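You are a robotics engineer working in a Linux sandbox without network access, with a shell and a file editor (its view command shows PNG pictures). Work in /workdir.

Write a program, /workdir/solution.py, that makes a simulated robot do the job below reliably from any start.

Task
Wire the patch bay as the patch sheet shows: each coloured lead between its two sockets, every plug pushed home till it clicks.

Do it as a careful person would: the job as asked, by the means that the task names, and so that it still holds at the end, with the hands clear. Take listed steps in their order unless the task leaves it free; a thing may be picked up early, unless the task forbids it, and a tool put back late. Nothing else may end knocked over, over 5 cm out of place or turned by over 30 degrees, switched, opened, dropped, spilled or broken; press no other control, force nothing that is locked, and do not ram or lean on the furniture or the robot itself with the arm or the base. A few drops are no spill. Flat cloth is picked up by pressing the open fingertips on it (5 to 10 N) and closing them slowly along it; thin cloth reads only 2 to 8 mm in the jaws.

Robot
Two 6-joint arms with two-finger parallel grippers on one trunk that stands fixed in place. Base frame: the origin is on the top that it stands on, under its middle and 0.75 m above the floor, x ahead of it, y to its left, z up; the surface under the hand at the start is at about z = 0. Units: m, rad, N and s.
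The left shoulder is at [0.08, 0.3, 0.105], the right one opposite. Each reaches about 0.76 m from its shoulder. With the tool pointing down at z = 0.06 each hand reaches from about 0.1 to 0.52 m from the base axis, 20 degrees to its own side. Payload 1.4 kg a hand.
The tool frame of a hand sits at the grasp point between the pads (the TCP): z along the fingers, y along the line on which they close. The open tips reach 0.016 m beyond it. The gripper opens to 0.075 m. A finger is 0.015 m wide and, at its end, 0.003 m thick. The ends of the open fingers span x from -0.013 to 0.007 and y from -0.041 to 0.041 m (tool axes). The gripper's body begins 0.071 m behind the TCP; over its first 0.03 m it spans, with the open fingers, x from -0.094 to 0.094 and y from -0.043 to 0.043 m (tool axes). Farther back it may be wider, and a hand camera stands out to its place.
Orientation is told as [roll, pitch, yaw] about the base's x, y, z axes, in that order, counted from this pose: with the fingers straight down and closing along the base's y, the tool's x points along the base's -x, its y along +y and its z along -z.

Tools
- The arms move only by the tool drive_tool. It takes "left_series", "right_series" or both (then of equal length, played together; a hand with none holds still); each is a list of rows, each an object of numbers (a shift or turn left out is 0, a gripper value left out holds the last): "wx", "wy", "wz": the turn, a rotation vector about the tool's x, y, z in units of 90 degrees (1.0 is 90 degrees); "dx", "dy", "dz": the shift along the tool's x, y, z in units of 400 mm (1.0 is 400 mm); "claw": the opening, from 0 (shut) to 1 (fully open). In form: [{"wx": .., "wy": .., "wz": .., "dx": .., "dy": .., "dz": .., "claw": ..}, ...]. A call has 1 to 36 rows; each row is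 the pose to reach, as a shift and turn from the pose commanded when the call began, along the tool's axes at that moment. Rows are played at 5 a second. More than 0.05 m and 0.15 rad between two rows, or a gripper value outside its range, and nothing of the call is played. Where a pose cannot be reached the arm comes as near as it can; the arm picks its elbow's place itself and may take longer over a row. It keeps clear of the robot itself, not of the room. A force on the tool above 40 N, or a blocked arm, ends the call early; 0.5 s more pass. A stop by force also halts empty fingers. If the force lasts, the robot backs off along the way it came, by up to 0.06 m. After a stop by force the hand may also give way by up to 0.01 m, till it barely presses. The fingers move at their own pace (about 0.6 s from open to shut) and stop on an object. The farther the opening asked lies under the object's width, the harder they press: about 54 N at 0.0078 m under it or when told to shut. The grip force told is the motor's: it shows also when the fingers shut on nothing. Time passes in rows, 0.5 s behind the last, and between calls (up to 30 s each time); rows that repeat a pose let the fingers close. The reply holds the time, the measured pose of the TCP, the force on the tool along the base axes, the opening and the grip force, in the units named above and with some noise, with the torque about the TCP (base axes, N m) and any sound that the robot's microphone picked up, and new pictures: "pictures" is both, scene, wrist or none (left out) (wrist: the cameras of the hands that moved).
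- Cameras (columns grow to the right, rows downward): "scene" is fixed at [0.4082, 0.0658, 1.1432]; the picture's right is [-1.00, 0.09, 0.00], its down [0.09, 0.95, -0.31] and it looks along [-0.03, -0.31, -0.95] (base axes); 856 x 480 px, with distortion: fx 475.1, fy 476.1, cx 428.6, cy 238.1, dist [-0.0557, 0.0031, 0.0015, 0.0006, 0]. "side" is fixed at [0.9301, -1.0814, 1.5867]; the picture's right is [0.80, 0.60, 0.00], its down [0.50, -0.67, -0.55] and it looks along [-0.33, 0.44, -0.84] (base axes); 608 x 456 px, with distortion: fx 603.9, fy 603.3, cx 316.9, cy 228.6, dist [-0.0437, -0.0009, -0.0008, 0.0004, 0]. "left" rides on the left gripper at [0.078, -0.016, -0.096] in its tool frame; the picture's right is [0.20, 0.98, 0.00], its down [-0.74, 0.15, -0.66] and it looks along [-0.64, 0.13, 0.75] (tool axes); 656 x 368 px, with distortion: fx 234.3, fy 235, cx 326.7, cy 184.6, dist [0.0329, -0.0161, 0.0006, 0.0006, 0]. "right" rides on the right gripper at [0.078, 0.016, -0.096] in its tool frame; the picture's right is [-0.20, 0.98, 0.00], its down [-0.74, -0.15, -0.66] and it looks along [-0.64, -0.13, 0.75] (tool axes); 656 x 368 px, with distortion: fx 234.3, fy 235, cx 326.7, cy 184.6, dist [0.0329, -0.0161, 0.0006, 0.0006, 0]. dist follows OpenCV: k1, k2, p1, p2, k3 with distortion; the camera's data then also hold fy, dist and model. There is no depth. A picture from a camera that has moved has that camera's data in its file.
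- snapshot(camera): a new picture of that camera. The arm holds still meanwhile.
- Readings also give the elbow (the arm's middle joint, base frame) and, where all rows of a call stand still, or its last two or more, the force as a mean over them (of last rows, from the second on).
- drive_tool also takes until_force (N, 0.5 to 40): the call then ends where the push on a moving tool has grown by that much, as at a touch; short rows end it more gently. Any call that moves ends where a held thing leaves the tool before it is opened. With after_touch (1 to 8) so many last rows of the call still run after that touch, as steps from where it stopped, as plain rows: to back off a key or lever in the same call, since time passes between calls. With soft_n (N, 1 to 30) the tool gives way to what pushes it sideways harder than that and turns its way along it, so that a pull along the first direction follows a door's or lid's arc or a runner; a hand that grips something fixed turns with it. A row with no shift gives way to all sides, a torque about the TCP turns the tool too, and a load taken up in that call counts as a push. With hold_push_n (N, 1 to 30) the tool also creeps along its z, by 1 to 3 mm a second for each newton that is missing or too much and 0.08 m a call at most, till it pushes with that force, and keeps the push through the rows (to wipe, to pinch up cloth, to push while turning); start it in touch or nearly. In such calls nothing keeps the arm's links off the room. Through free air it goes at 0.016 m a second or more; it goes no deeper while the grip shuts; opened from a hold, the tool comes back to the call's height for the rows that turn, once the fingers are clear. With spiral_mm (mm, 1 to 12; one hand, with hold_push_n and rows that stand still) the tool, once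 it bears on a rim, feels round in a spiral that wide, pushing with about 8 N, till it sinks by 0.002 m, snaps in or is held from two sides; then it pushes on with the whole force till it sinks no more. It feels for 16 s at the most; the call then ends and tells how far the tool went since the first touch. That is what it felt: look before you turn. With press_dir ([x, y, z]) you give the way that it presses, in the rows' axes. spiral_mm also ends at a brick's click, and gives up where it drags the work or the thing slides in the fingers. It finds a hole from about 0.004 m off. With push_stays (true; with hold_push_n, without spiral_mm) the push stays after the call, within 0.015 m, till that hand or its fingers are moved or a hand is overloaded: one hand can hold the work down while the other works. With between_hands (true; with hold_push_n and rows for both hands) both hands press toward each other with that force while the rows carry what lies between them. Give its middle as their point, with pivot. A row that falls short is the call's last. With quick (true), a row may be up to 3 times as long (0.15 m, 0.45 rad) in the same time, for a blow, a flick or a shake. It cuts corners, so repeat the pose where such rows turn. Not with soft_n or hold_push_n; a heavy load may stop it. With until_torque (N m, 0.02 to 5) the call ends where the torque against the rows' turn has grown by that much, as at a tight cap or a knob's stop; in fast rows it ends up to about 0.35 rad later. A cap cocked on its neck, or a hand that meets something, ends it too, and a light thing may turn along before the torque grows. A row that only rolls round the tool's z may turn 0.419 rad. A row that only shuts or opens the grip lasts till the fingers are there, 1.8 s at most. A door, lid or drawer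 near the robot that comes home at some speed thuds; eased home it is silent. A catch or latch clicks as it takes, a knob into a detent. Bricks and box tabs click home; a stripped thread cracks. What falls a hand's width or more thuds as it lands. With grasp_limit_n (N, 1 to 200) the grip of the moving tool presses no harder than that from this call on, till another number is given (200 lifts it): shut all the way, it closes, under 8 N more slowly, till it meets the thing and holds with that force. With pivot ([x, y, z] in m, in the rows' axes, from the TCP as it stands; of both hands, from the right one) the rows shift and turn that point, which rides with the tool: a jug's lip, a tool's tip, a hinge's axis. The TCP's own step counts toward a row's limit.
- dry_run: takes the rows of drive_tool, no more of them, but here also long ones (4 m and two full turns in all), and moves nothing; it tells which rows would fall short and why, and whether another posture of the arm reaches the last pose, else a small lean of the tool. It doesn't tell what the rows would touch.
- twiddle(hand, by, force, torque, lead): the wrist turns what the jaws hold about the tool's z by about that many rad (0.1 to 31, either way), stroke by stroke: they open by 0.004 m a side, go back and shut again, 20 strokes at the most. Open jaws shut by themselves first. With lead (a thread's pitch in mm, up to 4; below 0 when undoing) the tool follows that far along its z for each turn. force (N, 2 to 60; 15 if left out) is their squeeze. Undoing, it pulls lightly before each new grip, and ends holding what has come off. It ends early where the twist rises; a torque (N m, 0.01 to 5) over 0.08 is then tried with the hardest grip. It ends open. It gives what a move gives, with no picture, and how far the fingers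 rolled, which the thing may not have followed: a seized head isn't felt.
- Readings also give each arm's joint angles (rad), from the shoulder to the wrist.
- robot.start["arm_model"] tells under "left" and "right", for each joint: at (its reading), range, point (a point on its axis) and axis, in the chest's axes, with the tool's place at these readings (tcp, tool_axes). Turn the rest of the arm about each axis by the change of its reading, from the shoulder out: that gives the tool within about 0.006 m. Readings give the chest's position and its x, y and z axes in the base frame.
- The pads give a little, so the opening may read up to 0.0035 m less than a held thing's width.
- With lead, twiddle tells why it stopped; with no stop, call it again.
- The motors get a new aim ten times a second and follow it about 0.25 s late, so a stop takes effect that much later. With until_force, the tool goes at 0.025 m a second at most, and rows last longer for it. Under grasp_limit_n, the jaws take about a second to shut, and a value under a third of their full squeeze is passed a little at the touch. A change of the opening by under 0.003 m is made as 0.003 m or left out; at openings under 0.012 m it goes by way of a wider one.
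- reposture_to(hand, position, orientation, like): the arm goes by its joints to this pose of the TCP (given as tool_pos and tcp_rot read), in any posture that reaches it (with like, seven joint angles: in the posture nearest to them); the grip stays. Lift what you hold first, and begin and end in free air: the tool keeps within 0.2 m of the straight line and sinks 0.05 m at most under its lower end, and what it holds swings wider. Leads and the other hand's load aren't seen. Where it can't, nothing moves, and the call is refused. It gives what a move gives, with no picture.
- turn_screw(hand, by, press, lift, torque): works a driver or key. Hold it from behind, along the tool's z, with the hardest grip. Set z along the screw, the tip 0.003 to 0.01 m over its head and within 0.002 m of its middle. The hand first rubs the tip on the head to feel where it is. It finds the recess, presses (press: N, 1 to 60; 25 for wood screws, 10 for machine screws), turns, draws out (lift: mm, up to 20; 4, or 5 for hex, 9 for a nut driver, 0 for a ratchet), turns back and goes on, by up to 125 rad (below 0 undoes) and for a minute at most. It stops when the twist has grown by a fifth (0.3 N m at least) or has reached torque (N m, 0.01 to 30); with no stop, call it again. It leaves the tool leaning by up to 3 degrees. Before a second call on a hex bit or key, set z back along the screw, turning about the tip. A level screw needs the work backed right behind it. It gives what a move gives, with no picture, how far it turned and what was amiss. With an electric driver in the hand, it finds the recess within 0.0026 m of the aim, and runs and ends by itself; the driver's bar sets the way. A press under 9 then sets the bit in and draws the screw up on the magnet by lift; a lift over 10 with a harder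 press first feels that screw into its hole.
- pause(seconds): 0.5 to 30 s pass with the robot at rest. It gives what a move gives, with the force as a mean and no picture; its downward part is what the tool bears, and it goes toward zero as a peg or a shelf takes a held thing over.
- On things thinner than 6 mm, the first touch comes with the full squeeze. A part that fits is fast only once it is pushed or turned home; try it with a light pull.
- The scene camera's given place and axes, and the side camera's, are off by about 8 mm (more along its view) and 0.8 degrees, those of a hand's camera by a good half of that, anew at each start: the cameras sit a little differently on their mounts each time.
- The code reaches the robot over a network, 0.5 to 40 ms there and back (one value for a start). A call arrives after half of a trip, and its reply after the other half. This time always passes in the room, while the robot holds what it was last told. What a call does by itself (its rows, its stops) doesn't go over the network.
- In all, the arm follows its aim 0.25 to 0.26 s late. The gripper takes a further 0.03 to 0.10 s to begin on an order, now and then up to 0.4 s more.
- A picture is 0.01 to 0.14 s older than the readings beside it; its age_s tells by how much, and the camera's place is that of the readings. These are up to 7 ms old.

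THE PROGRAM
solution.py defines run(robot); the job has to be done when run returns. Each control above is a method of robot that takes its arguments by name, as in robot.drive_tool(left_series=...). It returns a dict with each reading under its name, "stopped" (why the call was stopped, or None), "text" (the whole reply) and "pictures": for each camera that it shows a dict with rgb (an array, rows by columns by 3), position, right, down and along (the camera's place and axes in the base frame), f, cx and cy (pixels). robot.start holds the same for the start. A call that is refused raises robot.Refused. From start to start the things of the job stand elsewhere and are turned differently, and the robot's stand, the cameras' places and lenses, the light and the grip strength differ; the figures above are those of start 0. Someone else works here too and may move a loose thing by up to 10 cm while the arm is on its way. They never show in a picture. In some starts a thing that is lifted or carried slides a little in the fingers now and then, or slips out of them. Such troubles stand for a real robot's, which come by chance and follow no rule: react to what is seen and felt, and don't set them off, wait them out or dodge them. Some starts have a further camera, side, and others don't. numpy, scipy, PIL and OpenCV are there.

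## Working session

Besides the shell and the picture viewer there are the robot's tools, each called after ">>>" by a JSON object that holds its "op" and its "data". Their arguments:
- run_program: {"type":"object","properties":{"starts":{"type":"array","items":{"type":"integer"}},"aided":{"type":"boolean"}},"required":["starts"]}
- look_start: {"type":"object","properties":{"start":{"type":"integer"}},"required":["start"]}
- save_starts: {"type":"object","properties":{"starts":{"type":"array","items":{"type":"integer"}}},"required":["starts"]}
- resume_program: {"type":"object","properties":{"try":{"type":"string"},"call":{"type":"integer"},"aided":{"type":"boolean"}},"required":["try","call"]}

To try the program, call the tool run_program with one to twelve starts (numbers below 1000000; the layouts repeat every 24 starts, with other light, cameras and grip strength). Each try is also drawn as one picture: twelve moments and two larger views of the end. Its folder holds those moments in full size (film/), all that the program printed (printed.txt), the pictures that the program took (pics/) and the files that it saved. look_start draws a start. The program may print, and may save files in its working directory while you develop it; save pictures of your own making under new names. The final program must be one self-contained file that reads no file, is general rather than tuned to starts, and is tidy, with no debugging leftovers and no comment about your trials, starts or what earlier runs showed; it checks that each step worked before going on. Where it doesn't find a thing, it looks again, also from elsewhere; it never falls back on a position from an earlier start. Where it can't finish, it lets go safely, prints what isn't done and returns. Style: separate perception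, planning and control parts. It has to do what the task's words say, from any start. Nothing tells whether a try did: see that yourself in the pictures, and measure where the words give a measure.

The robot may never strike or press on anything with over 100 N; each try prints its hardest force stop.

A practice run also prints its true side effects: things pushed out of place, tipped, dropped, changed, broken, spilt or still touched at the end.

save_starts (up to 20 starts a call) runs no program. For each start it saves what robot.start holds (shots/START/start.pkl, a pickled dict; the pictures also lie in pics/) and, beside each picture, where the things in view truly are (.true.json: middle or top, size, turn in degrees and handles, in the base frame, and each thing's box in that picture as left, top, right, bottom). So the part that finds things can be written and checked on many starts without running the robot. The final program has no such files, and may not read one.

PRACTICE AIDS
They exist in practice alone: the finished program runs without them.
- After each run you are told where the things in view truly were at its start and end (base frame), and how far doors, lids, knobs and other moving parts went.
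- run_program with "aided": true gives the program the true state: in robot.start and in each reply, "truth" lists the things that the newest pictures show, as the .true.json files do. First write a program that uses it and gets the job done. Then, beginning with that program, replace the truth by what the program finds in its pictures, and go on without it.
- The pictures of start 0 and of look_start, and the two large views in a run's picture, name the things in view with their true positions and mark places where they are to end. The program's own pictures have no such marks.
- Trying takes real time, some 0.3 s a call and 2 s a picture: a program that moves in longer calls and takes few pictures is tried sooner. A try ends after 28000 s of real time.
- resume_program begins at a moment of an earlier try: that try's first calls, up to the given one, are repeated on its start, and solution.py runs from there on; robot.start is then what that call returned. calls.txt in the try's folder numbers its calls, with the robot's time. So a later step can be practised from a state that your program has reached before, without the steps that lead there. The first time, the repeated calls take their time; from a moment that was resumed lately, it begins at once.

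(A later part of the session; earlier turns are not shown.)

>>> {"op": "run_program", "data": {"starts": [9600,9601,9602,9603,9604,9605,9606,9608,9609,9610,9611,9646]}}

```text
start 9600: the program ran to its end; ended at 875 s after 516 calls; force stops 0; side effects: none; picture: runs/069_start9600/film.png
truly, at the start (base frame, m): purple patch lead middle [0.471, -0.582, 0.0]; purple jack plug middle [0.386, -0.638, 0.007], turned 109.0 degrees; purple jack plug middle [0.37, -0.593, 0.007], turned 109.0 degrees; yellow patch lead middle [0.346, -0.536, 0.004]; yellow jack plug middle [0.245, -0.524, 0.007], turned 69.0 degrees; yellow jack plug middle [0.262, -0.479, 0.007], turned 70.0 degrees; white patch lead middle [0.282, -0.039, 0.004]; white jack plug middle [0.205, -0.106, 0.007], turned 118.0 degrees; white jack plug middle [0.183, -0.064, 0.007], turned 118.0 degrees; blue patch lead middle [0.397, 0.014, 0.004]; blue jack plug middle [0.295, 0.008, 0.007], turned 80.0 degrees; blue jack plug middle [0.304, 0.055, 0.007], turned 79.0 degrees; orange patch lead middle [0.285, 0.09, 0.004]; orange jack plug middle [0.183, 0.075, 0.007], turned 83.0 degrees; orange jack plug middle [0.189, 0.122, 0.007], turned 83.0 degrees; patch sheet middle [0.11, -0.58, 0.107], turned 89.0 degrees
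truly, at the end (base frame, m): purple patch lead middle [0.301, -0.209, 0.151]; purple jack plug middle [0.271, -0.226, 0.054], turned 46.0 degrees; purple jack plug middle [0.309, -0.183, 0.054], turned 52.0 degrees; yellow patch lead middle [0.302, -0.386, 0.15]; yellow jack plug middle [0.271, -0.397, 0.054], turned 22.0 degrees; yellow jack plug middle [0.309, -0.355, 0.054], turned 0.0 degrees; white patch lead middle [0.302, -0.202, 0.149]; white jack plug middle [0.271, -0.183, 0.054], turned 21.0 degrees; white jack plug middle [0.309, -0.225, 0.054], turned 44.0 degrees; blue patch lead middle [0.279, -0.377, 0.118]; blue jack plug middle [0.271, -0.312, 0.054], turned 56.0 degrees; blue jack plug middle [0.309, -0.398, 0.054], turned 27.0 degrees; orange patch lead middle [0.3, -0.262, 0.151]; orange jack plug middle [0.271, -0.269, 0.055], turned 65.0 degrees; orange jack plug middle [0.309, -0.268, 0.054], turned 44.0 degrees; burnt valve middle [0.2, 0.48, 0.044], turned 90.0 degrees
Done: every plug is home in its socket.

start 9601: the program ran to its end; ended at 693 s after 433 calls; force stops 0; side effects: none; picture: runs/069_start9601/film.png
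truly, at the start (base frame, m): purple patch lead middle [0.362, -0.632, 0.004]; purple jack plug middle [0.261, -0.62, 0.007], turned 69.0 degrees; purple jack plug middle [0.278, -0.575, 0.007], turned 70.0 degrees; yellow patch lead middle [0.37, -0.487, 0.004]; yellow jack plug middle [0.271, -0.512, 0.007], turned 91.0 degrees; yellow jack plug middle [0.271, -0.464, 0.007], turned 91.0 degrees; white patch lead middle [0.248, -0.136, 0.005]; white jack plug middle [0.145, -0.153, 0.007], turned 74.0 degrees; white jack plug middle [0.158, -0.107, 0.007], turned 74.0 degrees; blue patch lead middle [0.333, -0.076, 0.004]; blue jack plug middle [0.239, -0.035, 0.007], turned 52.0 degrees; blue jack plug middle [0.269, 0.003, 0.007], turned 52.0 degrees; orange patch lead middle [0.306, 0.097, 0.004]; orange jack plug middle [0.204, 0.092, 0.007], turned 79.0 degrees; orange jack plug middle [0.213, 0.139, 0.007], turned 79.0 degrees; thumb nut middle [0.248, 0.604, 0.134], turned 90.0 degrees
truly, at the end (base frame, m): purple patch lead middle [0.305, -0.213, 0.149]; purple jack plug middle [0.271, -0.226, 0.054], turned 41.0 degrees; purple jack plug middle [0.309, -0.183, 0.054], turned 45.0 degrees; yellow patch lead middle [0.297, -0.382, 0.152]; yellow jack plug middle [0.271, -0.397, 0.054], turned 38.0 degrees; yellow jack plug middle [0.309, -0.355, 0.054], turned 32.0 degrees; white patch lead middle [0.319, -0.202, 0.14]; white jack plug middle [0.271, -0.183, 0.054], turned 1.0 degrees; white jack plug middle [0.309, -0.225, 0.054], turned 45.0 degrees; blue patch lead middle [0.299, -0.355, 0.146]; blue jack plug middle [0.271, -0.312, 0.054], turned 36.0 degrees; blue jack plug middle [0.309, -0.397, 0.054], turned 28.0 degrees; orange patch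 lead middle [0.297, -0.266, 0.151]; orange jack plug middle [0.271, -0.269, 0.054], turned 63.0 degrees; orange jack plug middle [0.309, -0.268, 0.054], turned 47.0 degrees; burnt valve middle [0.2, 0.48, 0.044], turned 90.0 degrees
Done: every plug is home in its socket.

start 9602: the program ran to its end; ended at 675 s after 424 calls; force stops 0; side effects: none; picture: runs/069_start9602/film.png
truly, at the start (base frame, m): purple patch lead middle [0.359, -0.622, 0.004]; purple jack plug middle [0.257, -0.633, 0.007], turned 83.0 degrees; purple jack plug middle [0.264, -0.585, 0.007], turned 83.0 degrees; yellow patch lead middle [0.321, -0.505, 0.004]; yellow jack plug middle [0.222, -0.528, 0.007], turned 90.0 degrees; yellow jack plug middle [0.223, -0.48, 0.007], turned 90.0 degrees; white patch lead middle [0.474, -0.066, 0.0]; white jack plug middle [0.373, -0.08, 0.007], turned 85.0 degrees; white jack plug middle [0.378, -0.032, 0.007], turned 85.0 degrees; blue patch lead middle [0.467, 0.006, 0.0]; blue jack plug middle [0.368, 0.028, 0.007], turned 64.0 degrees; blue jack plug middle [0.389, 0.071, 0.007], turned 64.0 degrees; orange patch lead middle [0.356, 0.11, 0.004]; orange jack plug middle [0.252, 0.116, 0.007], turned 67.0 degrees; orange jack plug middle [0.271, 0.161, 0.007], turned 67.0 degrees; burnt valve middle [0.2, 0.48, 0.044], turned 90.0 degrees
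truly, at the end (base frame, m): purple patch lead middle [0.301, -0.21, 0.151]; purple jack plug middle [0.271, -0.226, 0.054], turned 43.0 degrees; purple jack plug middle [0.309, -0.183, 0.054], turned 43.0 degrees; yellow patch lead middle [0.303, -0.373, 0.148]; yellow jack plug middle [0.271, -0.397, 0.054], turned 37.0 degrees; yellow jack plug middle [0.309, -0.355, 0.054], turned 5.0 degrees; white patch lead middle [0.301, -0.202, 0.15]; white jack plug middle [0.271, -0.183, 0.054], turned 19.0 degrees; white jack plug middle [0.309, -0.225, 0.054], turned 55.0 degrees; blue patch lead middle [0.291, -0.365, 0.144]; blue jack plug middle [0.271, -0.312, 0.054], turned 41.0 degrees; blue jack plug middle [0.309, -0.397, 0.054], turned 34.0 degrees; orange patch lead middle [0.308, -0.264, 0.148]; orange jack plug middle [0.271, -0.269, 0.054], turned 60.0 degrees; orange jack plug middle [0.309, -0.268, 0.054], turned 45.0 degrees; burnt valve middle [0.2, 0.48, 0.044], turned 90.0 degrees
Done: every plug is home in its socket.

start 9603: the program ran to its end; ended at 1102 s after 731 calls; force stops 0; side effects: none; picture: runs/069_start9603/film.png
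truly, at the start (base frame, m): purple patch lead middle [0.356, -0.571, 0.004]; purple jack plug middle [0.274, -0.632, 0.007], turned 113.0 degrees; purple jack plug middle [0.255, -0.588, 0.007], turned 113.0 degrees; yellow patch lead middle [0.376, -0.507, 0.004]; yellow jack plug middle [0.277, -0.53, 0.007], turned 90.0 degrees; yellow jack plug middle [0.277, -0.482, 0.007], turned 90.0 degrees; white patch lead middle [0.388, -0.021, 0.004]; white jack plug middle [0.311, -0.088, 0.007], turned 119.0 degrees; white jack plug middle [0.294, -0.056, 0.007], turned 125.0 degrees; blue patch lead middle [0.242, -0.037, 0.004]; blue jack plug middle [0.176, -0.114, 0.007], turned 126.0 degrees; blue jack plug middle [0.149, -0.075, 0.007], turned 125.0 degrees; orange patch lead middle [0.391, 0.172, 0.004]; orange jack plug middle [0.311, 0.109, 0.007], turned 115.0 degrees; orange jack plug middle [0.291, 0.153, 0.007], turned 115.0 degrees; burnt valve middle [0.2, 0.48, 0.044], turned 90.0 degrees
truly, at the end (base frame, m): purple patch lead middle [0.302, -0.211, 0.15]; purple jack plug middle [0.271, -0.226, 0.054], turned 48.0 degrees; purple jack plug middle [0.309, -0.183, 0.054], turned 49.0 degrees; yellow patch lead middle [0.303, -0.368, 0.14]; yellow jack plug middle [0.271, -0.398, 0.054], turned 36.0 degrees; yellow jack plug middle [0.309, -0.355, 0.054], turned 33.0 degrees; white patch lead middle [0.301, -0.202, 0.15]; white jack plug middle [0.271, -0.183, 0.054], turned 16.0 degrees; white jack plug middle [0.309, -0.225, 0.054], turned 51.0 degrees; blue patch lead middle [0.299, -0.36, 0.143]; blue jack plug middle [0.271, -0.311, 0.054], turned 37.0 degrees; blue jack plug middle [0.309, -0.397, 0.054], turned 34.0 degrees; orange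 patch lead middle [0.297, -0.263, 0.151]; orange jack plug middle [0.271, -0.269, 0.054], turned 60.0 degrees; orange jack plug middle [0.309, -0.268, 0.054], turned 34.0 degrees; burnt valve middle [0.2, 0.48, 0.044], turned 90.0 degrees
Setback: the blue plug would not go into its socket
Setback: the blue plug would not go into its socket
Done: every plug is home in its socket.

start 9604: the program ran to its end; ended at 836 s after 489 calls; force stops 0; side effects: none; picture: runs/069_start9604/film.png
truly, at the start (base frame, m): purple patch lead middle [0.463, -0.58, 0.002]; purple jack plug middle [0.369, -0.619, 0.007], turned 99.0 degrees; purple jack plug middle [0.361, -0.571, 0.007], turned 99.0 degrees; yellow patch lead middle [0.42, -0.49, 0.004]; yellow jack plug middle [0.323, -0.523, 0.007], turned 95.0 degrees; yellow jack plug middle [0.319, -0.475, 0.007], turned 95.0 degrees; white patch lead middle [0.246, -0.036, 0.009]; white jack plug middle [0.175, -0.109, 0.007], turned 122.0 degrees; white jack plug middle [0.15, -0.068, 0.007], turned 122.0 degrees; blue patch lead middle [0.386, -0.038, 0.004]; blue jack plug middle [0.288, -0.011, 0.007], turned 61.0 degrees; blue jack plug middle [0.311, 0.031, 0.007], turned 61.0 degrees; orange patch lead middle [0.423, 0.121, 0.004]; orange jack plug middle [0.327, 0.087, 0.007], turned 96.0 degrees; orange jack plug middle [0.322, 0.134, 0.007], turned 96.0 degrees; patch sheet middle [0.096, -0.593, 0.107], turned 95.0 degrees
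truly, at the end (base frame, m): purple patch lead middle [0.3, -0.21, 0.151]; purple jack plug middle [0.271, -0.226, 0.054], turned 50.0 degrees; purple jack plug middle [0.309, -0.183, 0.054], turned 51.0 degrees; yellow patch lead middle [0.299, -0.383, 0.151]; yellow jack plug middle [0.271, -0.398, 0.054], turned 31.0 degrees; yellow jack plug middle [0.309, -0.354, 0.054], turned 33.0 degrees; white patch lead middle [0.303, -0.202, 0.148]; white jack plug middle [0.271, -0.183, 0.054], turned 13.0 degrees; white jack plug middle [0.309, -0.225, 0.054], turned 38.0 degrees; blue patch lead middle [0.284, -0.378, 0.129]; blue jack plug middle [0.271, -0.312, 0.054], turned 55.0 degrees; blue jack plug middle [0.309, -0.397, 0.054], turned 29.0 degrees; orange patch lead middle [0.297, -0.265, 0.151]; orange jack plug middle [0.271, -0.269, 0.054], turned 67.0 degrees; orange jack plug middle [0.309, -0.268, 0.054], turned 50.0 degrees; burnt valve middle [0.2, 0.48, 0.044], turned 90.0 degrees
Done: every plug is home in its socket.

start 9605: the program ran to its end; ended at 1878 s after 1038 calls; force stops 2, the hardest at 59 N; side effects: none; picture: runs/069_start9605/film.png
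truly, at the start (base frame, m): purple patch lead middle [0.329, -0.576, 0.004]; purple jack plug middle [0.242, -0.63, 0.007], turned 108.0 degrees; purple jack plug middle [0.227, -0.585, 0.007], turned 108.0 degrees; yellow patch lead middle [0.282, -0.45, 0.005]; yellow jack plug middle [0.191, -0.489, 0.007], turned 105.0 degrees; yellow jack plug middle [0.179, -0.443, 0.007], turned 105.0 degrees; white patch lead middle [0.268, -0.108, 0.004]; white jack plug middle [0.166, -0.084, 0.007], turned 57.0 degrees; white jack plug middle [0.193, -0.044, 0.007], turned 57.0 degrees; blue patch lead middle [0.346, 0.04, 0.004]; blue jack plug middle [0.245, 0.027, 0.007], turned 84.0 degrees; blue jack plug middle [0.25, 0.075, 0.007], turned 84.0 degrees; orange patch lead middle [0.45, 0.084, 0.003]; orange jack plug middle [0.35, 0.098, 0.007], turned 69.0 degrees; orange jack plug middle [0.367, 0.143, 0.007], turned 69.0 degrees; burnt valve middle [0.2, 0.48, 0.044], turned 90.0 degrees
truly, at the end (base frame, m): purple patch lead middle [0.303, -0.213, 0.15]; purple jack plug middle [0.271, -0.226, 0.054], turned 36.0 degrees; purple jack plug middle [0.309, -0.183, 0.054], turned 52.0 degrees; yellow patch lead middle [0.278, -0.331, 0.087]; yellow jack plug middle [0.332, -0.28, 0.052], turned -84.0 degrees; yellow jack plug middle [0.309, -0.311, 0.066], turned 49.0 degrees; white patch lead middle [0.313, -0.202, 0.144]; white jack plug middle [0.271, -0.183, 0.054], turned 17.0 degrees; white jack plug middle [0.309, -0.225, 0.054], turned 46.0 degrees; blue patch lead middle [0.318, -0.351, 0.13]; blue jack plug middle [0.271, -0.312, 0.054], turned 69.0 degrees; blue jack plug middle [0.309, -0.397, 0.054], turned 35.0 degrees; orange patch lead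 middle [0.295, -0.263, 0.151]; orange jack plug middle [0.309, -0.268, 0.054], turned 51.0 degrees; burnt valve middle [0.2, 0.48, 0.044], turned 90.0 degrees; thumb nut middle [0.248, 0.604, 0.134], turned 90.0 degrees
Setback: the yellow plug slipped from the fingers
Setback: the yellow lead would not stand on the bay
Setback: the yellow lead would not stand on the bay
Setback: the yellow lead would not stand on the bay
Setback: the yellow plug has come out of its socket
Setback: the orange lead could not be picked up
Setback: the orange lead could not be picked up
Setback: the blue plug would not come out
Setback: the blue plug would not come out
Not done: the leads that aren't home are yellow.

start 9606: the program ran to its end; ended at 744 s after 440 calls; force stops 0; side effects: none; picture: runs/069_start9606/film.png
truly, at the start (base frame, m): purple patch lead middle [0.472, -0.614, 0.0]; purple jack plug middle [0.37, -0.615, 0.007], turned 77.0 degrees; purple jack plug middle [0.381, -0.568, 0.007], turned 77.0 degrees; yellow patch lead middle [0.28, -0.46, 0.004]; yellow jack plug middle [0.184, -0.493, 0.007], turned 96.0 degrees; yellow jack plug middle [0.179, -0.446, 0.007], turned 96.0 degrees; white patch lead middle [0.283, -0.069, 0.004]; white jack plug middle [0.188, -0.105, 0.007], turned 98.0 degrees; white jack plug middle [0.181, -0.058, 0.007], turned 98.0 degrees; blue patch lead middle [0.335, 0.035, 0.004]; blue jack plug middle [0.244, -0.01, 0.007], turned 102.0 degrees; blue jack plug middle [0.234, 0.037, 0.007], turned 102.0 degrees; orange patch lead middle [0.439, 0.111, 0.004]; orange jack plug middle [0.34, 0.086, 0.007], turned 90.0 degrees; orange jack plug middle [0.34, 0.134, 0.007], turned 90.0 degrees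; patch sheet middle [0.047, -0.565, 0.107], turned 89.0 degrees
truly, at the end (base frame, m): purple patch lead middle [0.301, -0.21, 0.151]; purple jack plug middle [0.271, -0.226, 0.054], turned 49.0 degrees; purple jack plug middle [0.309, -0.183, 0.054], turned 50.0 degrees; yellow patch lead middle [0.298, -0.383, 0.151]; yellow jack plug middle [0.271, -0.398, 0.054], turned 41.0 degrees; yellow jack plug middle [0.309, -0.355, 0.054], turned 34.0 degrees; white patch lead middle [0.301, -0.202, 0.15]; white jack plug middle [0.271, -0.183, 0.054], turned 18.0 degrees; white jack plug middle [0.309, -0.225, 0.054], turned 51.0 degrees; blue patch lead middle [0.301, -0.353, 0.146]; blue jack plug middle [0.271, -0.312, 0.054], turned 46.0 degrees; blue jack plug middle [0.309, -0.397, 0.054], turned 25.0 degrees; orange patch lead middle [0.297, -0.265, 0.151]; orange jack plug middle [0.271, -0.269, 0.054], turned 60.0 degrees; orange jack plug middle [0.309, -0.268, 0.054], turned 41.0 degrees; burnt valve middle [0.2, 0.48, 0.044], turned 90.0 degrees
Done: every plug is home in its socket.

start 9608: the program ran to its end; ended at 816 s after 464 calls; force stops 0; side effects: none; picture: runs/069_start9608/film.png
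truly, at the start (base frame, m): purple patch lead middle [0.423, -0.526, 0.004]; purple jack plug middle [0.334, -0.576, 0.007], turned 106.0 degrees; purple jack plug middle [0.321, -0.53, 0.007], turned 106.0 degrees; yellow patch lead middle [0.382, -0.435, 0.004]; yellow jack plug middle [0.286, -0.469, 0.007], turned 96.0 degrees; yellow jack plug middle [0.281, -0.421, 0.007], turned 96.0 degrees; white patch lead middle [0.275, -0.068, 0.004]; white jack plug middle [0.175, -0.087, 0.007], turned 88.0 degrees; white jack plug middle [0.177, -0.04, 0.007], turned 88.0 degrees; blue patch lead middle [0.367, 0.101, 0.004]; blue jack plug middle [0.281, 0.046, 0.007], turned 108.0 degrees; blue jack plug middle [0.266, 0.092, 0.007], turned 108.0 degrees; orange patch lead middle [0.381, 0.198, 0.004]; orange jack plug middle [0.287, 0.159, 0.007], turned 99.0 degrees; orange jack plug middle [0.279, 0.207, 0.007], turned 99.0 degrees; patch sheet middle [0.102, -0.546, 0.107], turned 89.0 degrees
truly, at the end (base frame, m): purple patch lead middle [0.302, -0.16, 0.15]; purple jack plug middle [0.271, -0.176, 0.054], turned 50.0 degrees; purple jack plug middle [0.309, -0.133, 0.054], turned 57.0 degrees; yellow patch lead middle [0.3, -0.335, 0.15]; yellow jack plug middle [0.271, -0.347, 0.054], turned 25.0 degrees; yellow jack plug middle [0.309, -0.305, 0.054], turned 29.0 degrees; white patch lead middle [0.301, -0.151, 0.149]; white jack plug middle [0.271, -0.133, 0.054], turned 21.0 degrees; white jack plug middle [0.309, -0.175, 0.054], turned 54.0 degrees; blue patch lead middle [0.303, -0.303, 0.145]; blue jack plug middle [0.271, -0.262, 0.054], turned 52.0 degrees; blue jack plug middle [0.309, -0.347, 0.054], turned 28.0 degrees; orange patch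 lead middle [0.3, -0.219, 0.151]; orange jack plug middle [0.271, -0.219, 0.054], turned 62.0 degrees; orange jack plug middle [0.309, -0.218, 0.054], turned 16.0 degrees; burnt valve middle [0.2, 0.53, 0.044], turned 90.0 degrees
Done: every plug is home in its socket.

start 9609: the program ran to its end; ended at 717 s after 430 calls; force stops 0; side effects: none; picture: runs/069_start9609/film.png
truly, at the start (base frame, m): purple patch lead middle [0.414, -0.637, 0.004]; purple jack plug middle [0.312, -0.631, 0.007], turned 73.0 degrees; purple jack plug middle [0.326, -0.585, 0.007], turned 73.0 degrees; yellow patch lead middle [0.399, -0.537, 0.004]; yellow jack plug middle [0.297, -0.536, 0.007], turned 76.0 degrees; yellow jack plug middle [0.309, -0.489, 0.007], turned 76.0 degrees; white patch lead middle [0.243, -0.118, 0.004]; white jack plug middle [0.146, -0.148, 0.007], turned 94.0 degrees; white jack plug middle [0.143, -0.1, 0.007], turned 94.0 degrees; blue patch lead middle [0.245, 0.027, 0.004]; blue jack plug middle [0.145, 0.007, 0.007], turned 88.0 degrees; blue jack plug middle [0.147, 0.055, 0.007], turned 88.0 degrees; orange patch lead middle [0.319, 0.161, 0.004]; orange jack plug middle [0.218, 0.148, 0.007], turned 84.0 degrees; orange jack plug middle [0.223, 0.196, 0.007], turned 84.0 degrees; patch sheet middle [0.075, -0.59, 0.107], turned 75.0 degrees
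truly, at the end (base frame, m): purple patch lead middle [0.301, -0.21, 0.151]; purple jack plug middle [0.271, -0.226, 0.054], turned 45.0 degrees; purple jack plug middle [0.309, -0.183, 0.054], turned 53.0 degrees; yellow patch lead middle [0.3, -0.384, 0.151]; yellow jack plug middle [0.271, -0.398, 0.054], turned 39.0 degrees; yellow jack plug middle [0.309, -0.354, 0.054], turned 29.0 degrees; white patch lead middle [0.301, -0.201, 0.149]; white jack plug middle [0.271, -0.183, 0.054], turned 18.0 degrees; white jack plug middle [0.309, -0.225, 0.054], turned 56.0 degrees; blue patch lead middle [0.301, -0.353, 0.146]; blue jack plug middle [0.271, -0.312, 0.054], turned 40.0 degrees; blue jack plug middle [0.309, -0.397, 0.054], turned 28.0 degrees; orange patch lead middle [0.298, -0.265, 0.152]; orange jack plug middle [0.271, -0.269, 0.055], turned 60.0 degrees; orange jack plug middle [0.309, -0.268, 0.054], turned 34.0 degrees; burnt valve middle [0.2, 0.48, 0.044], turned 90.0 degrees
Done: every plug is home in its socket.

start 9610: the program ran to its end; ended at 729 s after 443 calls; force stops 0; side effects: none; picture: runs/069_start9610/film.png
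truly, at the start (base frame, m): purple patch lead middle [0.383, -0.62, 0.004]; purple jack plug middle [0.281, -0.622, 0.007], turned 77.0 degrees; purple jack plug middle [0.291, -0.575, 0.007], turned 78.0 degrees; yellow patch lead middle [0.384, -0.521, 0.004]; yellow jack plug middle [0.283, -0.522, 0.007], turned 77.0 degrees; yellow jack plug middle [0.293, -0.476, 0.007], turned 77.0 degrees; white patch lead middle [0.287, -0.116, 0.004]; white jack plug middle [0.186, -0.129, 0.007], turned 85.0 degrees; white jack plug middle [0.191, -0.082, 0.007], turned 84.0 degrees; blue patch lead middle [0.328, 0.054, 0.004]; blue jack plug middle [0.232, 0.022, 0.007], turned 95.0 degrees; blue jack plug middle [0.228, 0.07, 0.007], turned 95.0 degrees; orange patch lead middle [0.383, 0.215, 0.004]; orange jack plug middle [0.311, 0.144, 0.007], turned 121.0 degrees; orange jack plug middle [0.286, 0.185, 0.007], turned 121.0 degrees; thumb nut middle [0.248, 0.604, 0.134], turned 90.0 degrees
truly, at the end (base frame, m): purple patch lead middle [0.303, -0.211, 0.151]; purple jack plug middle [0.271, -0.226, 0.054], turned 40.0 degrees; purple jack plug middle [0.309, -0.183, 0.054], turned 47.0 degrees; yellow patch lead middle [0.299, -0.381, 0.151]; yellow jack plug middle [0.271, -0.397, 0.054], turned 35.0 degrees; yellow jack plug middle [0.309, -0.355, 0.054], turned 25.0 degrees; white patch lead middle [0.279, -0.234, 0.128]; white jack plug middle [0.271, -0.182, 0.054], turned 23.0 degrees; white jack plug middle [0.309, -0.225, 0.054], turned 42.0 degrees; blue patch lead middle [0.299, -0.359, 0.145]; blue jack plug middle [0.271, -0.312, 0.054], turned 40.0 degrees; blue jack plug middle [0.309, -0.397, 0.054], turned 30.0 degrees; orange patch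 lead middle [0.299, -0.265, 0.151]; orange jack plug middle [0.271, -0.269, 0.054], turned 62.0 degrees; orange jack plug middle [0.309, -0.268, 0.054], turned 42.0 degrees; thumb nut middle [0.248, 0.604, 0.134], turned 90.0 degrees
Done: every plug is home in its socket.

start 9611: the program ran to its end; ended at 709 s after 435 calls; force stops 0; side effects: none; picture: runs/069_start9611/film.png
truly, at the start (base frame, m): purple patch lead middle [0.384, -0.579, 0.004]; purple jack plug middle [0.291, -0.619, 0.007], turned 100.0 degrees; purple jack plug middle [0.282, -0.572, 0.007], turned 100.0 degrees; yellow patch lead middle [0.371, -0.48, 0.004]; yellow jack plug middle [0.276, -0.518, 0.007], turned 98.0 degrees; yellow jack plug middle [0.269, -0.47, 0.007], turned 98.0 degrees; white patch lead middle [0.384, -0.075, 0.004]; white jack plug middle [0.282, -0.079, 0.007], turned 79.0 degrees; white jack plug middle [0.291, -0.032, 0.007], turned 79.0 degrees; blue patch lead middle [0.24, -0.056, 0.009]; blue jack plug middle [0.144, -0.031, 0.007], turned 64.0 degrees; blue jack plug middle [0.165, 0.012, 0.007], turned 64.0 degrees; orange patch lead middle [0.413, 0.056, 0.004]; orange jack plug middle [0.315, 0.028, 0.007], turned 93.0 degrees; orange jack plug middle [0.313, 0.076, 0.007], turned 93.0 degrees; burnt valve middle [0.2, 0.48, 0.044], turned 90.0 degrees
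truly, at the end (base frame, m): purple patch lead middle [0.3, -0.211, 0.151]; purple jack plug middle [0.271, -0.226, 0.054], turned 48.0 degrees; purple jack plug middle [0.309, -0.183, 0.054], turned 51.0 degrees; yellow patch lead middle [0.299, -0.37, 0.14]; yellow jack plug middle [0.271, -0.398, 0.054], turned 42.0 degrees; yellow jack plug middle [0.309, -0.355, 0.054], turned 34.0 degrees; white patch lead middle [0.3, -0.203, 0.15]; white jack plug middle [0.271, -0.183, 0.054], turned 19.0 degrees; white jack plug middle [0.309, -0.225, 0.054], turned 36.0 degrees; blue patch lead middle [0.293, -0.356, 0.134]; blue jack plug middle [0.271, -0.311, 0.054], turned 57.0 degrees; blue jack plug middle [0.309, -0.397, 0.054], turned 30.0 degrees; orange patch lead middle [0.295, -0.264, 0.152]; orange jack plug middle [0.271, -0.269, 0.054], turned 71.0 degrees; orange jack plug middle [0.309, -0.268, 0.054], turned 53.0 degrees; burnt valve middle [0.2, 0.48, 0.044], turned 90.0 degrees
Done: every plug is home in its socket.

start 9646: the program ran to its end; ended at 733 s after 463 calls; force stops 0; side effects: none; picture: runs/069_start9646/film.png
truly, at the start (base frame, m): purple patch lead middle [0.398, -0.573, 0.004]; purple jack plug middle [0.312, -0.628, 0.007], turned 109.0 degrees; purple jack plug middle [0.296, -0.583, 0.007], turned 109.0 degrees; yellow patch lead middle [0.451, -0.466, 0.003]; yellow jack plug middle [0.369, -0.526, 0.007], turned 113.0 degrees; yellow jack plug middle [0.351, -0.482, 0.007], turned 113.0 degrees; white patch lead middle [0.266, -0.122, 0.004]; white jack plug middle [0.176, -0.172, 0.007], turned 101.0 degrees; white jack plug middle [0.166, -0.125, 0.007], turned 101.0 degrees; blue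 patch lead middle [0.258, 0.056, 0.004]; blue jack plug middle [0.181, 0.003, 0.007], turned 123.0 degrees; blue jack plug middle [0.155, 0.044, 0.007], turned 123.0 degrees; orange patch lead middle [0.387, 0.116, 0.004]; orange jack plug middle [0.289, 0.088, 0.007], turned 93.0 degrees; orange jack plug middle [0.287, 0.136, 0.007], turned 93.0 degrees; burnt valve middle [0.2, 0.48, 0.044], turned 90.0 degrees
truly, at the end (base frame, m): purple patch lead middle [0.3, -0.209, 0.151]; purple jack plug middle [0.271, -0.226, 0.054], turned 41.0 degrees; purple jack plug middle [0.309, -0.183, 0.054], turned 51.0 degrees; yellow patch lead middle [0.3, -0.384, 0.151]; yellow jack plug middle [0.271, -0.398, 0.054], turned 34.0 degrees; yellow jack plug middle [0.309, -0.355, 0.054], turned 30.0 degrees; white patch lead middle [0.306, -0.201, 0.148]; white jack plug middle [0.271, -0.183, 0.054], turned 18.0 degrees; white jack plug middle [0.309, -0.225, 0.054], turned 50.0 degrees; blue patch lead middle [0.27, -0.385, 0.112]; blue jack plug middle [0.271, -0.312, 0.054], turned 60.0 degrees; blue jack plug middle [0.309, -0.397, 0.054], turned 36.0 degrees; orange patch lead middle [0.296, -0.265, 0.151]; orange jack plug middle [0.271, -0.269, 0.054], turned 69.0 degrees; orange jack plug middle [0.309, -0.268, 0.054], turned 53.0 degrees; burnt valve middle [0.2, 0.48, 0.044], turned 90.0 degrees
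Done: every plug is home in its socket.
```

```bash
cd /workdir && cmp solution.py final_069.py && echo same && cat runs/069_start9605/printed.txt && grep -n -i -E "force above|stopped|left the tool|leaves|thud|slip" runs/069_start9605/calls.txt | cut -c1-260 | head -40; echo; head -5 runs/069_start9605/calls.txt | cut -c1-300; ls runs/069_start9605 runs/069_start9605/film
```

```text
same
Setback: the yellow plug slipped from the fingers
Setback: the yellow lead would not stand on the bay
Setback: the yellow lead would not stand on the bay
Setback: the yellow lead would not stand on the bay
Setback: the yellow plug has come out of its socket
Setback: the orange lead could not be picked up
Setback: the orange lead could not be picked up
Setback: the blue plug would not come out
Setback: the blue plug would not come out
Not done: the leads that aren't home are yellow.

1 1.4 s drive_tool
2 2.1 s drive_tool
3 2.1 s snapshot
4 3.8 s drive_tool
5 6.1 s drive_tool
runs/069_start9605:
calls.txt
film
film.png
pics
printed.txt
solution.py

runs/069_start9605/film:
00_0s.png
01_83s.png
02_213s.png
03_387s.png
04_645s.png
05_956s.png
06_1195s.png
07_1265s.png
08_1335s.png
09_1379s.png
10_1597s.png
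11_1878s.png
```

View /workdir/runs/069_start9605/film.png

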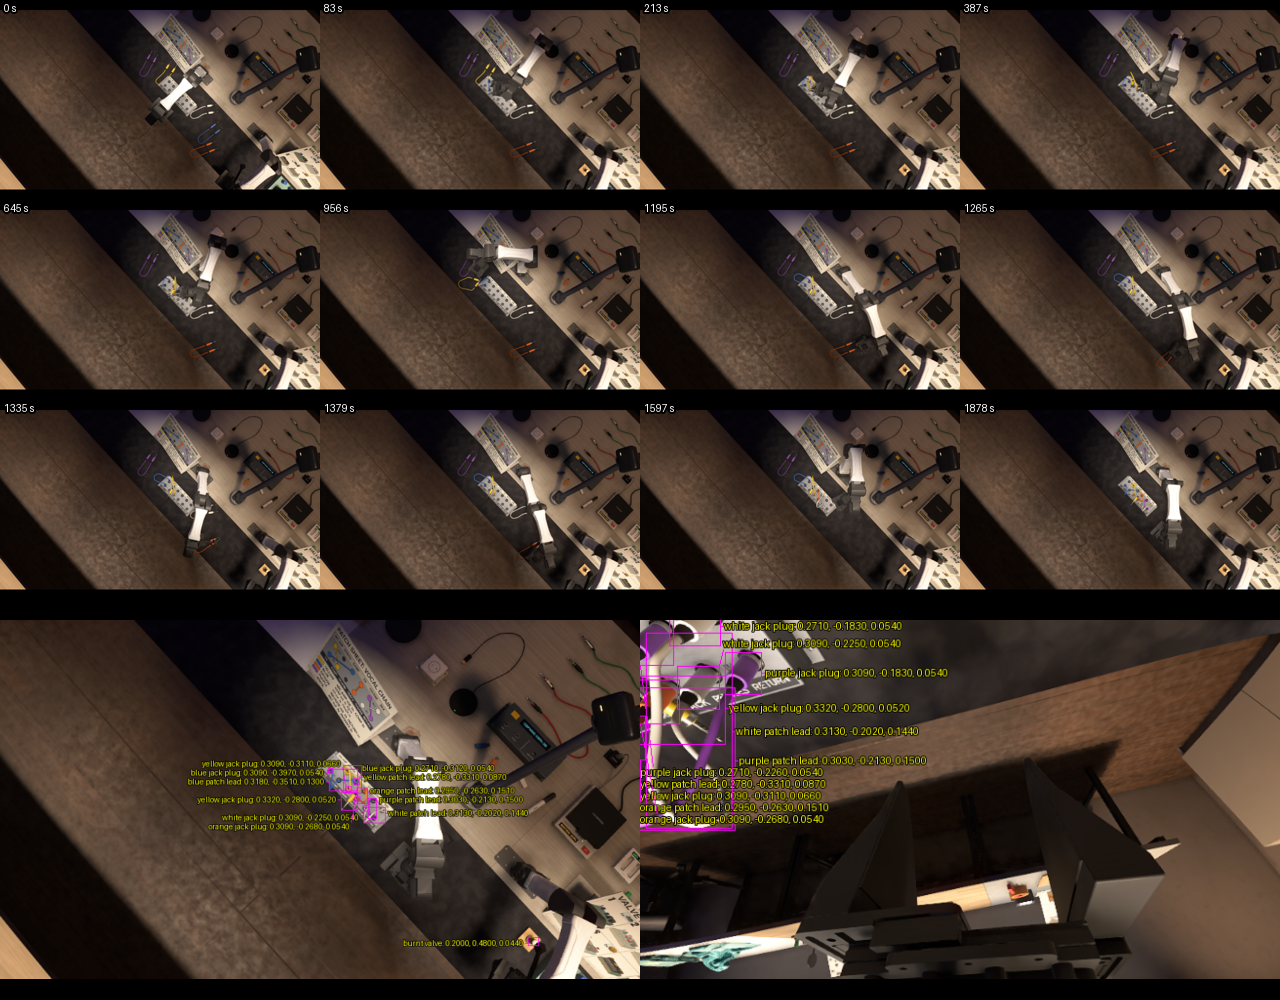

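View /workdir/runs/069_start9603/film.png

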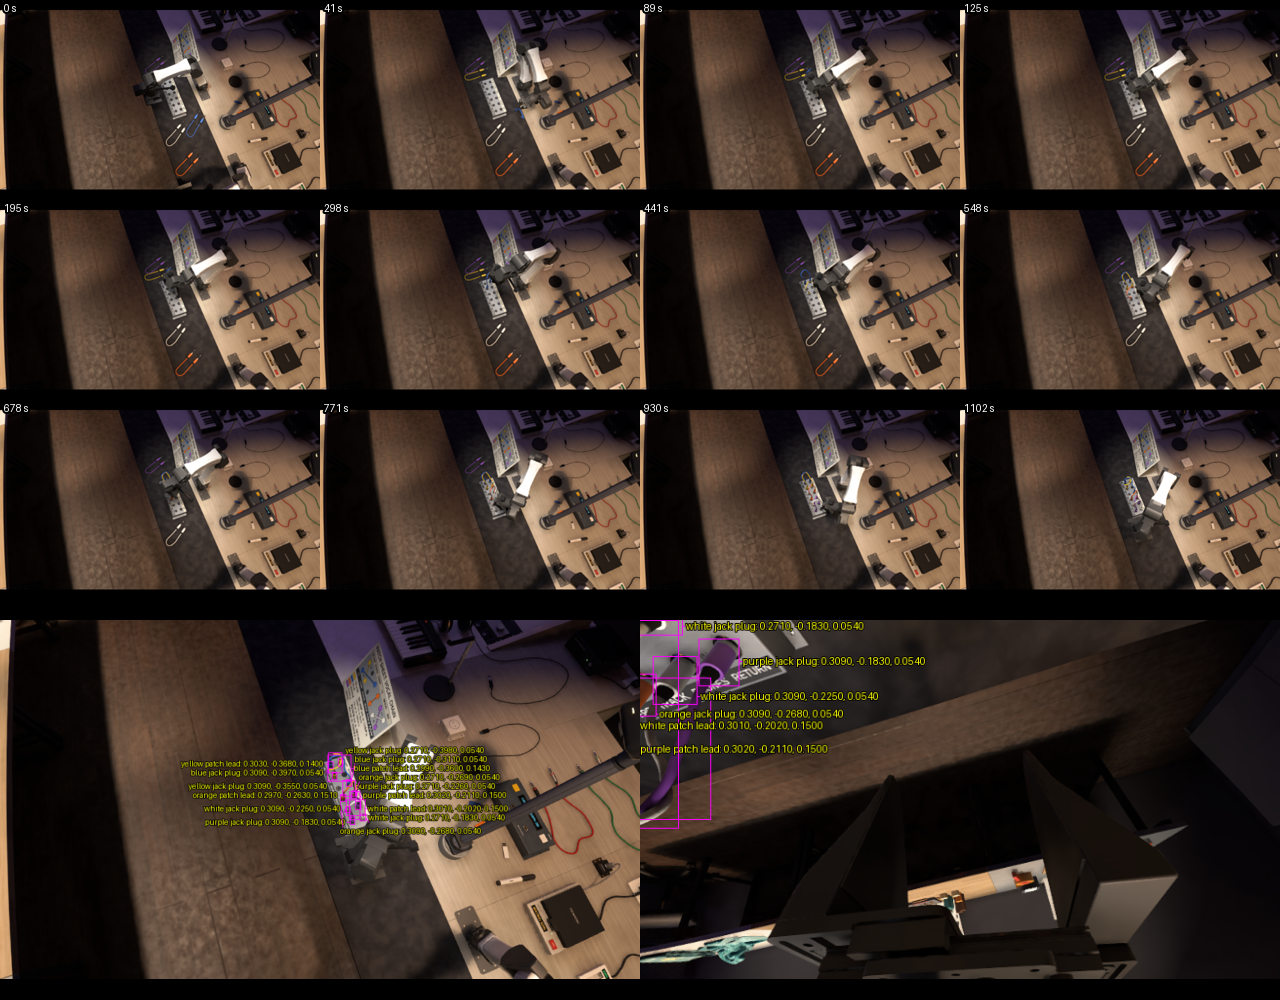

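```bash
cd /workdir && cmp solution.py runs/069_start9646/solution.py && echo "identical to the tested file"; grep -n -E "^(import|from) " solution.py; echo "--- file access / aids / trial remarks:"; grep -n -i -E "\bopen\(|imread|imwrite|pickle|np\.(load|save)|truth|debug|TODO|start [0-9]+|trial|earlier run" solution.py; echo "--- prints:"; grep -n "print(" solution.py
```

```text
identical to the tested file
6:import re
7:from collections import Counter, namedtuple
8:from itertools import cycle, product
10:import cv2
11:import numpy as np
12:from scipy.optimize import least_squares
13:from scipy.spatial.transform import Rotation
--- file access / aids / trial remarks:
--- prints:
2104:            print(f"Setback: {trouble}")
2275:        print(f"Not done: nothing is wired, because {trouble}.")
2280:        print(f"Stopped: {trouble}.")
2284:    print(f"Not done: the leads that aren't home are {', '.join(left)}." if left else "Done: every plug is home in its socket.")
```

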